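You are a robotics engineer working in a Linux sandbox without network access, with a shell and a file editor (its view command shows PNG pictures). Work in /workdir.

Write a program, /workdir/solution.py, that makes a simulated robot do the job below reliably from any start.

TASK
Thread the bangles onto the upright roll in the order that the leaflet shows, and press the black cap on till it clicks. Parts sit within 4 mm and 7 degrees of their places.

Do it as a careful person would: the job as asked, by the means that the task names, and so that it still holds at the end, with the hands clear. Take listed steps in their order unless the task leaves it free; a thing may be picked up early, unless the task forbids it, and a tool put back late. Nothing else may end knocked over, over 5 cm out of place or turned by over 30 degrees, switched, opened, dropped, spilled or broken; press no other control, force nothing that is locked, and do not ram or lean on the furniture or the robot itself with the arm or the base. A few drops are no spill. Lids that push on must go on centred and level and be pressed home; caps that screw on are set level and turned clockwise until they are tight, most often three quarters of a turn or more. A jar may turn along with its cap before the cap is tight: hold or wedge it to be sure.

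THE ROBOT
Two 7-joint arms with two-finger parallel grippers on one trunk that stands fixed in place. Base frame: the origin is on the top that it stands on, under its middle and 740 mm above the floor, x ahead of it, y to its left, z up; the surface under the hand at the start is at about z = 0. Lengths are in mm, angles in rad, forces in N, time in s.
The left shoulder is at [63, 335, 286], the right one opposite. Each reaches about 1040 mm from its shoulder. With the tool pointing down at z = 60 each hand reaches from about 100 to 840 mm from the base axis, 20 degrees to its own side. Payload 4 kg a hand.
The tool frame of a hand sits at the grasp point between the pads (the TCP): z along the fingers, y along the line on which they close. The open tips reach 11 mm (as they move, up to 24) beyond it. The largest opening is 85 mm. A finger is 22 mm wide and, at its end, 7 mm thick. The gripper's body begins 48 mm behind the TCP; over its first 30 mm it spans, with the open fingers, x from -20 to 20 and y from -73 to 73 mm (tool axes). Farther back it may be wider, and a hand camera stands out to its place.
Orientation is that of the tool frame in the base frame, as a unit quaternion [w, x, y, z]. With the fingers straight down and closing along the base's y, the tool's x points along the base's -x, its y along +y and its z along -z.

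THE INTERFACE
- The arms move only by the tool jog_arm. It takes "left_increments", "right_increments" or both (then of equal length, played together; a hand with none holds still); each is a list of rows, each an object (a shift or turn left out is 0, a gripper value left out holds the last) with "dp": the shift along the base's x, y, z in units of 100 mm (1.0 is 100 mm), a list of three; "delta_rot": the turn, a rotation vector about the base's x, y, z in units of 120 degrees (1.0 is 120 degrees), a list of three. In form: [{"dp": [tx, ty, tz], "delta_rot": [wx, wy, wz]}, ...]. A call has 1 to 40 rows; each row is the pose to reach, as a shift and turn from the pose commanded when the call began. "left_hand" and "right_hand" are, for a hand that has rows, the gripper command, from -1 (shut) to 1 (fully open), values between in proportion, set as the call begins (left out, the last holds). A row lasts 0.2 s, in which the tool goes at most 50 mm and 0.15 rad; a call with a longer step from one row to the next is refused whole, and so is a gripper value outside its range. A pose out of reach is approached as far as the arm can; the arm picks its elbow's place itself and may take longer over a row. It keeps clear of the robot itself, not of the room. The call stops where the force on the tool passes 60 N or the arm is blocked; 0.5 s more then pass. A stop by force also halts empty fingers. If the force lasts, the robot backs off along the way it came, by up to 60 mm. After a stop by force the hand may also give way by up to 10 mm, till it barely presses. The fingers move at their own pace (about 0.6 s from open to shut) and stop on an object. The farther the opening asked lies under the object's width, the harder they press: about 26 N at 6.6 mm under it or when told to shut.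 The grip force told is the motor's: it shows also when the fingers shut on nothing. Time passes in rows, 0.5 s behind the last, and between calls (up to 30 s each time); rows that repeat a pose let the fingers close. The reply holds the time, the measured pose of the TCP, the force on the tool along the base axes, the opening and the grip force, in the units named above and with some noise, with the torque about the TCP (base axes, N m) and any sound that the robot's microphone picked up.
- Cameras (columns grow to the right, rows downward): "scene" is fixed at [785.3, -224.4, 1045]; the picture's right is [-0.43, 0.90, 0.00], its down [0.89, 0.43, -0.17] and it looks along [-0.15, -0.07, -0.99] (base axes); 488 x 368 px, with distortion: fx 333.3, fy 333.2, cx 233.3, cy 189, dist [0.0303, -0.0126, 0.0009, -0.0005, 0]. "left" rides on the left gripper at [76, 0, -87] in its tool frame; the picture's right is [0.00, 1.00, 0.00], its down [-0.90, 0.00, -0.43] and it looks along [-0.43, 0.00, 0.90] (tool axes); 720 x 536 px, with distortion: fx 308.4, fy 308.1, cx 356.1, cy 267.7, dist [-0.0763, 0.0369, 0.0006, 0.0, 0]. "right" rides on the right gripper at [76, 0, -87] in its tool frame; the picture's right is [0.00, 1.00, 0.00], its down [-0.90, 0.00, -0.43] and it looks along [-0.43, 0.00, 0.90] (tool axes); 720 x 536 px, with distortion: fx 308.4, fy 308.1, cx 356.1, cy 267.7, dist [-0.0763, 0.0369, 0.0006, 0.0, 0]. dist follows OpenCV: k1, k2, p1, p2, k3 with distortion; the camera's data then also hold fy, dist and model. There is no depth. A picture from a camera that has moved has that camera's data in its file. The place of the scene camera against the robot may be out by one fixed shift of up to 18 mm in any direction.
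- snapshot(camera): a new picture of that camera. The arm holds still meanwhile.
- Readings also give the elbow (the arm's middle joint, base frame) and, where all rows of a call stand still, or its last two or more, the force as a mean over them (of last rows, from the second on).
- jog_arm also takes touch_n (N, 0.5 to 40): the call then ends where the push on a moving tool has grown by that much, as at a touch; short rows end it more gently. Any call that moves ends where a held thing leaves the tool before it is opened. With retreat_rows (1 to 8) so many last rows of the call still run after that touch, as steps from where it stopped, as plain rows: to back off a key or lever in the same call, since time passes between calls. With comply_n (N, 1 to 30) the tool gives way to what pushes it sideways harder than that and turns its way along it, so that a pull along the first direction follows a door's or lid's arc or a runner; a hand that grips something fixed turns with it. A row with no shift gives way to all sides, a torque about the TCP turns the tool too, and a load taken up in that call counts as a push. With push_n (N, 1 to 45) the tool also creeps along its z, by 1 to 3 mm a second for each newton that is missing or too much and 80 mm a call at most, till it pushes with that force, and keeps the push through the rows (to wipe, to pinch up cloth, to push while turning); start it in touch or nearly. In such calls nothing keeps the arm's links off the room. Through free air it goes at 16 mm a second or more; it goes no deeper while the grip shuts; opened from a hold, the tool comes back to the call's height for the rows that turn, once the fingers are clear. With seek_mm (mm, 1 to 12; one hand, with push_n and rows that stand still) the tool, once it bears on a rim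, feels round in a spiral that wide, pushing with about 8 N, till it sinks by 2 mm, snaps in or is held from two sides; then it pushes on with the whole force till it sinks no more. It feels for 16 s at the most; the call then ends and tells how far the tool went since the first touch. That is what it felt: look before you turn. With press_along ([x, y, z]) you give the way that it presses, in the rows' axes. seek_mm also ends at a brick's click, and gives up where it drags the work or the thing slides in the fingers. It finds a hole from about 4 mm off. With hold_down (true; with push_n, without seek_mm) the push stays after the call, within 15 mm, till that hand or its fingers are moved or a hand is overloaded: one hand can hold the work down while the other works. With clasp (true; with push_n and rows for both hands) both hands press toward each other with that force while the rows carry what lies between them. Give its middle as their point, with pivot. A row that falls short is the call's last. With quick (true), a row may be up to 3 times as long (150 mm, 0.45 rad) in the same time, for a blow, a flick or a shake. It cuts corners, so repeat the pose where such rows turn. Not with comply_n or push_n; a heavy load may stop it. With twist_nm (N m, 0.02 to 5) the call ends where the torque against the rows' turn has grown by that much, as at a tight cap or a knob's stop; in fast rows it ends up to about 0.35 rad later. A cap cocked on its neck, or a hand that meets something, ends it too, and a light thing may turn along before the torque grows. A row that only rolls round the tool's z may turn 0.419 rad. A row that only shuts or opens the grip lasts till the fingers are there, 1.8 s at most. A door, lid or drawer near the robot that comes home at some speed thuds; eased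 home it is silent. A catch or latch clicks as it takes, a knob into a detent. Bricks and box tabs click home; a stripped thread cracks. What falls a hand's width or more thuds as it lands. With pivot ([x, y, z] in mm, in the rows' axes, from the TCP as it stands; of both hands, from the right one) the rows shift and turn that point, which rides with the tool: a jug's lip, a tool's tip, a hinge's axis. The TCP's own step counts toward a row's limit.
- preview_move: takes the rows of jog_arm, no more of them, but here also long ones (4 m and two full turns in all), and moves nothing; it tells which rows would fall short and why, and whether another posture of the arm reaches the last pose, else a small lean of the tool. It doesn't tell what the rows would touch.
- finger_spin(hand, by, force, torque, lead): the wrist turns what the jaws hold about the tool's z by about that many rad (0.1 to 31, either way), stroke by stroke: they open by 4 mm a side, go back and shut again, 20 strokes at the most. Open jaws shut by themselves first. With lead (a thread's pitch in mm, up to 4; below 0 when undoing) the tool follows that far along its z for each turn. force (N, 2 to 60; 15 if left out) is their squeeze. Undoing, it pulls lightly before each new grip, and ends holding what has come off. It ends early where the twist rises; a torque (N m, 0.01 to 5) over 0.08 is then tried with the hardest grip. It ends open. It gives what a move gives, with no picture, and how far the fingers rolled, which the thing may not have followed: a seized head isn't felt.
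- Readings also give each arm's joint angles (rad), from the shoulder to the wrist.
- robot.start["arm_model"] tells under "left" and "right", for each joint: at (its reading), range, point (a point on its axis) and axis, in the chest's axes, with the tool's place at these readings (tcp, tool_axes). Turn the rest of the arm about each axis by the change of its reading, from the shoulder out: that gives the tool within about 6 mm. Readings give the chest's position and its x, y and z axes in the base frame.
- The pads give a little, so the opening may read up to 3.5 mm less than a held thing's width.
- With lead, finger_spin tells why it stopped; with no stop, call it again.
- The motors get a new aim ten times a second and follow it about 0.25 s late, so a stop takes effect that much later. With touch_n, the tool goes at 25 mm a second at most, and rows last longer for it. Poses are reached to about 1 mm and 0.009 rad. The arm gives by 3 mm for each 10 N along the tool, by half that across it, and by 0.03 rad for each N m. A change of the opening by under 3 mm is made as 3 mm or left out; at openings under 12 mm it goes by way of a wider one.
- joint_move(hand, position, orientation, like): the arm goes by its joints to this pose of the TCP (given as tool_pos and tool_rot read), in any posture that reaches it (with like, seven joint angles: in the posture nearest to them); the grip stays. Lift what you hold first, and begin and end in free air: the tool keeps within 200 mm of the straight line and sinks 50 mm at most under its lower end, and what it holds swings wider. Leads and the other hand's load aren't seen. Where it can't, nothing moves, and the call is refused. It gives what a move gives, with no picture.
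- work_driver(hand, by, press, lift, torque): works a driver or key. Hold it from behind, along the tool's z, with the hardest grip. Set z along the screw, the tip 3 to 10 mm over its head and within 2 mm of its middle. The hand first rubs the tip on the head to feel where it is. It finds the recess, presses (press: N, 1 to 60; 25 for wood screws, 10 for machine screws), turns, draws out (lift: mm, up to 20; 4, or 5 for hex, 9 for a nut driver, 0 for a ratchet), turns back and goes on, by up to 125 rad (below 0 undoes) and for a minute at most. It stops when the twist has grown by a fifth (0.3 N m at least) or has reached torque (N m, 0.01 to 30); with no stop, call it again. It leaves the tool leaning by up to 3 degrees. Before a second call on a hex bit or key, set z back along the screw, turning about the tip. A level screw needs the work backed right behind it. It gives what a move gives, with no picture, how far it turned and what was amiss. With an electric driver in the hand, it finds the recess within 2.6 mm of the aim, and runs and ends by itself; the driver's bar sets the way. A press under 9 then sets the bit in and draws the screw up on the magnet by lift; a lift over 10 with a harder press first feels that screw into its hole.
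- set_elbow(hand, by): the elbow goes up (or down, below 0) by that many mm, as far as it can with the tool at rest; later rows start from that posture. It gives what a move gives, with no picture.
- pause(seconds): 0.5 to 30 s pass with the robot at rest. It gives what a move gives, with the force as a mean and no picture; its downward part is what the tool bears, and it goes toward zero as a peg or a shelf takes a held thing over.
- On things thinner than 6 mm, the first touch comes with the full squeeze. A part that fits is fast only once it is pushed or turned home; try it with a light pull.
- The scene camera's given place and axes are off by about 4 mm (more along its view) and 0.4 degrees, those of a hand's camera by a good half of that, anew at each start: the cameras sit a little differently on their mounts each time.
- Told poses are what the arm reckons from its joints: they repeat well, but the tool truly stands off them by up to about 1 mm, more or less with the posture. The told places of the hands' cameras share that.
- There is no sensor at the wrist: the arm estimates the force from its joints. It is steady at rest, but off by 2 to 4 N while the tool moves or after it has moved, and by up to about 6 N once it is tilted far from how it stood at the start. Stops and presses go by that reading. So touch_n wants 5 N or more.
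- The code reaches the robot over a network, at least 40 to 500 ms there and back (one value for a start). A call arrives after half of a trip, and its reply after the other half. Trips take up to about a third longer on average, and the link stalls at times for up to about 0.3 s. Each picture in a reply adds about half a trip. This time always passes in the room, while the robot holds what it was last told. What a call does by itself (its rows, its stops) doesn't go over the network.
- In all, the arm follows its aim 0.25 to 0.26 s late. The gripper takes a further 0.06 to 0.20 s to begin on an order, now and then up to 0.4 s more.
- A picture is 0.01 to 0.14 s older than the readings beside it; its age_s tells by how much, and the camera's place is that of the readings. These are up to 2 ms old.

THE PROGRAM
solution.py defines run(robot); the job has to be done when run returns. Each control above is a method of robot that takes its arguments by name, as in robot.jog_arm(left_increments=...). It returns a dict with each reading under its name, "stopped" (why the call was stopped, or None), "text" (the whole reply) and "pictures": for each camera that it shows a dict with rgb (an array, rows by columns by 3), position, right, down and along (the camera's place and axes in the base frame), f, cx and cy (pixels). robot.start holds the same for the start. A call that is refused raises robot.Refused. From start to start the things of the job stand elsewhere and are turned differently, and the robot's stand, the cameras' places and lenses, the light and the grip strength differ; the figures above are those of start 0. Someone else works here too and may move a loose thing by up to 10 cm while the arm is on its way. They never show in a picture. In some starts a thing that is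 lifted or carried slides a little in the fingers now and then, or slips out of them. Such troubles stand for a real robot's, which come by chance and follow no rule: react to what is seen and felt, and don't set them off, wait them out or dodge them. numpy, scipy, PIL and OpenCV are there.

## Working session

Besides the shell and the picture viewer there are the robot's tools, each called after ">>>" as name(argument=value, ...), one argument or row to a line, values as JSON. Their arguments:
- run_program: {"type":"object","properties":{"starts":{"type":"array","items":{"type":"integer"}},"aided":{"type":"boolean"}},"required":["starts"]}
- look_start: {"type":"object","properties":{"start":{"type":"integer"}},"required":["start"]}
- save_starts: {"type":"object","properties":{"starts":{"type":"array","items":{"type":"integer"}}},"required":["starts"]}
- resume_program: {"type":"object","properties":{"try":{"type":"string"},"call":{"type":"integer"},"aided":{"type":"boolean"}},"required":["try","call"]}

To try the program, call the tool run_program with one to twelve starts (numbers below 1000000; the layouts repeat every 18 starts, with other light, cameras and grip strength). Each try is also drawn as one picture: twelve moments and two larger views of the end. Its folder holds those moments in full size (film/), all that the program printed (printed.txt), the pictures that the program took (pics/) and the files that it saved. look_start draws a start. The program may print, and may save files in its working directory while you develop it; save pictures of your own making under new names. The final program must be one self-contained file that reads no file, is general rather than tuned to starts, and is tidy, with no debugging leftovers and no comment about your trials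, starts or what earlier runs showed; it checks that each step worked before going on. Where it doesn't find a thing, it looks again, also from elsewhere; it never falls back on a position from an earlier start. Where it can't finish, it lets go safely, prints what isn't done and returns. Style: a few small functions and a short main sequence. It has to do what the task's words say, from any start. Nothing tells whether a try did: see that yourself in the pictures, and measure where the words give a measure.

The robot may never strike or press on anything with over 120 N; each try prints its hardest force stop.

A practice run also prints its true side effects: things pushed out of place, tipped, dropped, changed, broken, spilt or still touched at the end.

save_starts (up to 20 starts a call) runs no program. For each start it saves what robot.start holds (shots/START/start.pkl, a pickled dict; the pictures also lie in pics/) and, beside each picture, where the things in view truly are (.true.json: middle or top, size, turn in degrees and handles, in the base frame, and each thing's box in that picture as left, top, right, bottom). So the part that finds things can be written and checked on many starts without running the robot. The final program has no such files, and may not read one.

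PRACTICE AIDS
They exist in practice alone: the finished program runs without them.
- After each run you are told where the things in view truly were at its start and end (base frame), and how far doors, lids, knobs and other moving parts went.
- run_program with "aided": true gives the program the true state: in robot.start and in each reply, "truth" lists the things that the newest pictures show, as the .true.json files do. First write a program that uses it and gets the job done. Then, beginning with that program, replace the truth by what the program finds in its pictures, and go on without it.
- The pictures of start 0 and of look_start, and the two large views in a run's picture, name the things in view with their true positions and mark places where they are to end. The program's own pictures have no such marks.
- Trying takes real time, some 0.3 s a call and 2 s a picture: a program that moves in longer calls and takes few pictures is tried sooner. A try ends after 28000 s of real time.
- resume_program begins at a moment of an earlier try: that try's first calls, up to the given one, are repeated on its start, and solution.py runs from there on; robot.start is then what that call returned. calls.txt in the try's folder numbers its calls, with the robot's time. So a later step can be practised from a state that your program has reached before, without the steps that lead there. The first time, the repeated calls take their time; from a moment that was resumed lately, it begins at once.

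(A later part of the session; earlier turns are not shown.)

```bash
cd /workdir; cmp solution.py dev/solution_good4.py && echo same; cat /tmp/e.py; ls runs/028_start3016 runs/028_start3016/film; ls runs/028_start3016/pics | tail -6
```

```text
same
import cv2,glob,json,numpy as np,sys
exec(open('/workdir/dev/motion.py').read()+open('/workdir/dev/vision.py').read())
R={5003:(604,-424),7121:(588,-426),12345:(597,-421),23456:(612,-419),34567:(587,-413),45678:(604,-417),56789:(604,-424),67891:(570,-390),78904:(597,-422),89012:(611,-419),90136:(598,-421),654321:(617,-451)}
ims=[]
for s,xy in R.items():
    f=sorted(glob.glob(f'/workdir/runs/023_start{s}/pics/*_right.png'))[-1]; c=json.load(open(f[:-4]+'.json')); im=cv2.imread(f)
    p={k:np.array(v) if isinstance(v,list) else v for k,v in c.items()}; p['rgb']=im[...,::-1].copy(); v=View(p,np.inf,np.zeros(6))
    u,w=v.project(np.array([*xy,100.0])).astype(int); im=np.pad(im,((200,200),(200,200),(0,0)))[w+200-90:w+200+130,u+200-70:u+200+70]
    im=cv2.resize(im,None,fx=1.8,fy=1.8,interpolation=cv2.INTER_CUBIC)[::-1,::-1].copy(); cv2.putText(im,str(s),(4,20),0,0.7,(0,255,255),2); ims.append(im)
cv2.imwrite('/workdir/v/ends.png',np.vstack([np.hstack(ims[:6]),np.hstack(ims[6:])]))
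runs/028_start3016:
calls.txt
film
film.png
pics
printed.txt
solution.py

runs/028_start3016/film:
00_0s.png
01_28s.png
02_68s.png
03_97s.png
04_126s.png
05_158s.png
06_200s.png
07_253s.png
08_317s.png
09_426s.png
10_529s.png
11_634s.png
326_right.json
326_right.png
328_right.json
328_right.png
342_right.json
342_right.png
```

```bash
cd /workdir; sed -e 's/^R=.*/R={2007:(597,-421),3016:(597,-422),4002:(626,-439),6007:(569,-392),8010:(579,-409),9002:(612,-419),11002:(620,-406),13003:(586,-414),15006:(603,-418),17007:(597,-422),19006:(600,-424),21005:(605,-424)}/' -e 's/023_start/028_start/' -e 's/ends.png/ends28.png/' /tmp/e.py > /tmp/e28.py; python /tmp/e28.py; ls -la v/ends28.png; grep -n -i -E "#|\"\"\"" solution.py | grep -i -E "start [0-9]|trial|run [0-9]|debug|earlier" ; grep -n -E "open\(|pickle|imread|imwrite|truth" solution.py
```

```text
-rw-r--r-- 1 agent agent 1627736 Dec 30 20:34 v/ends28.png
```

View /workdir/v/ends28.png

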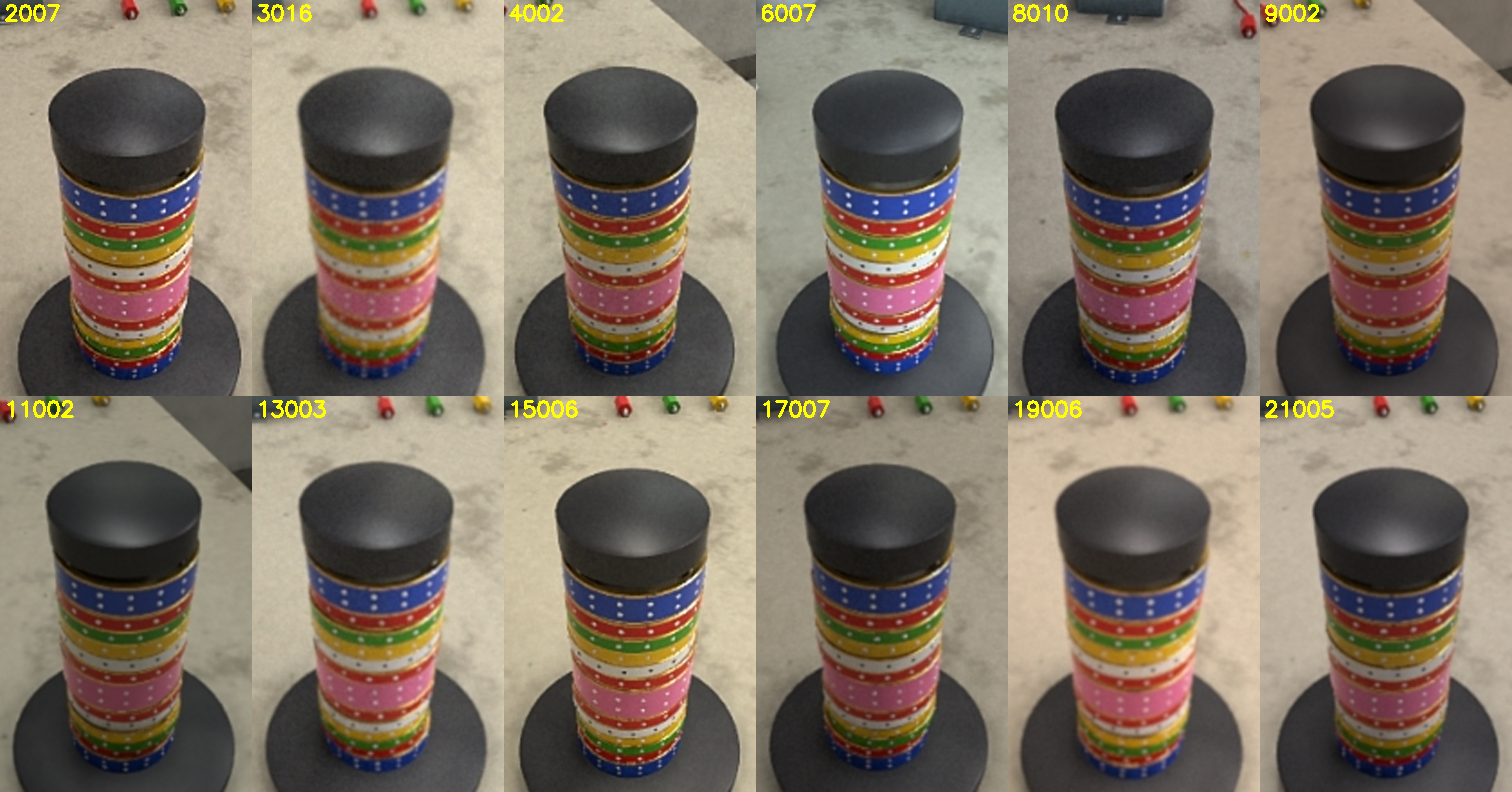

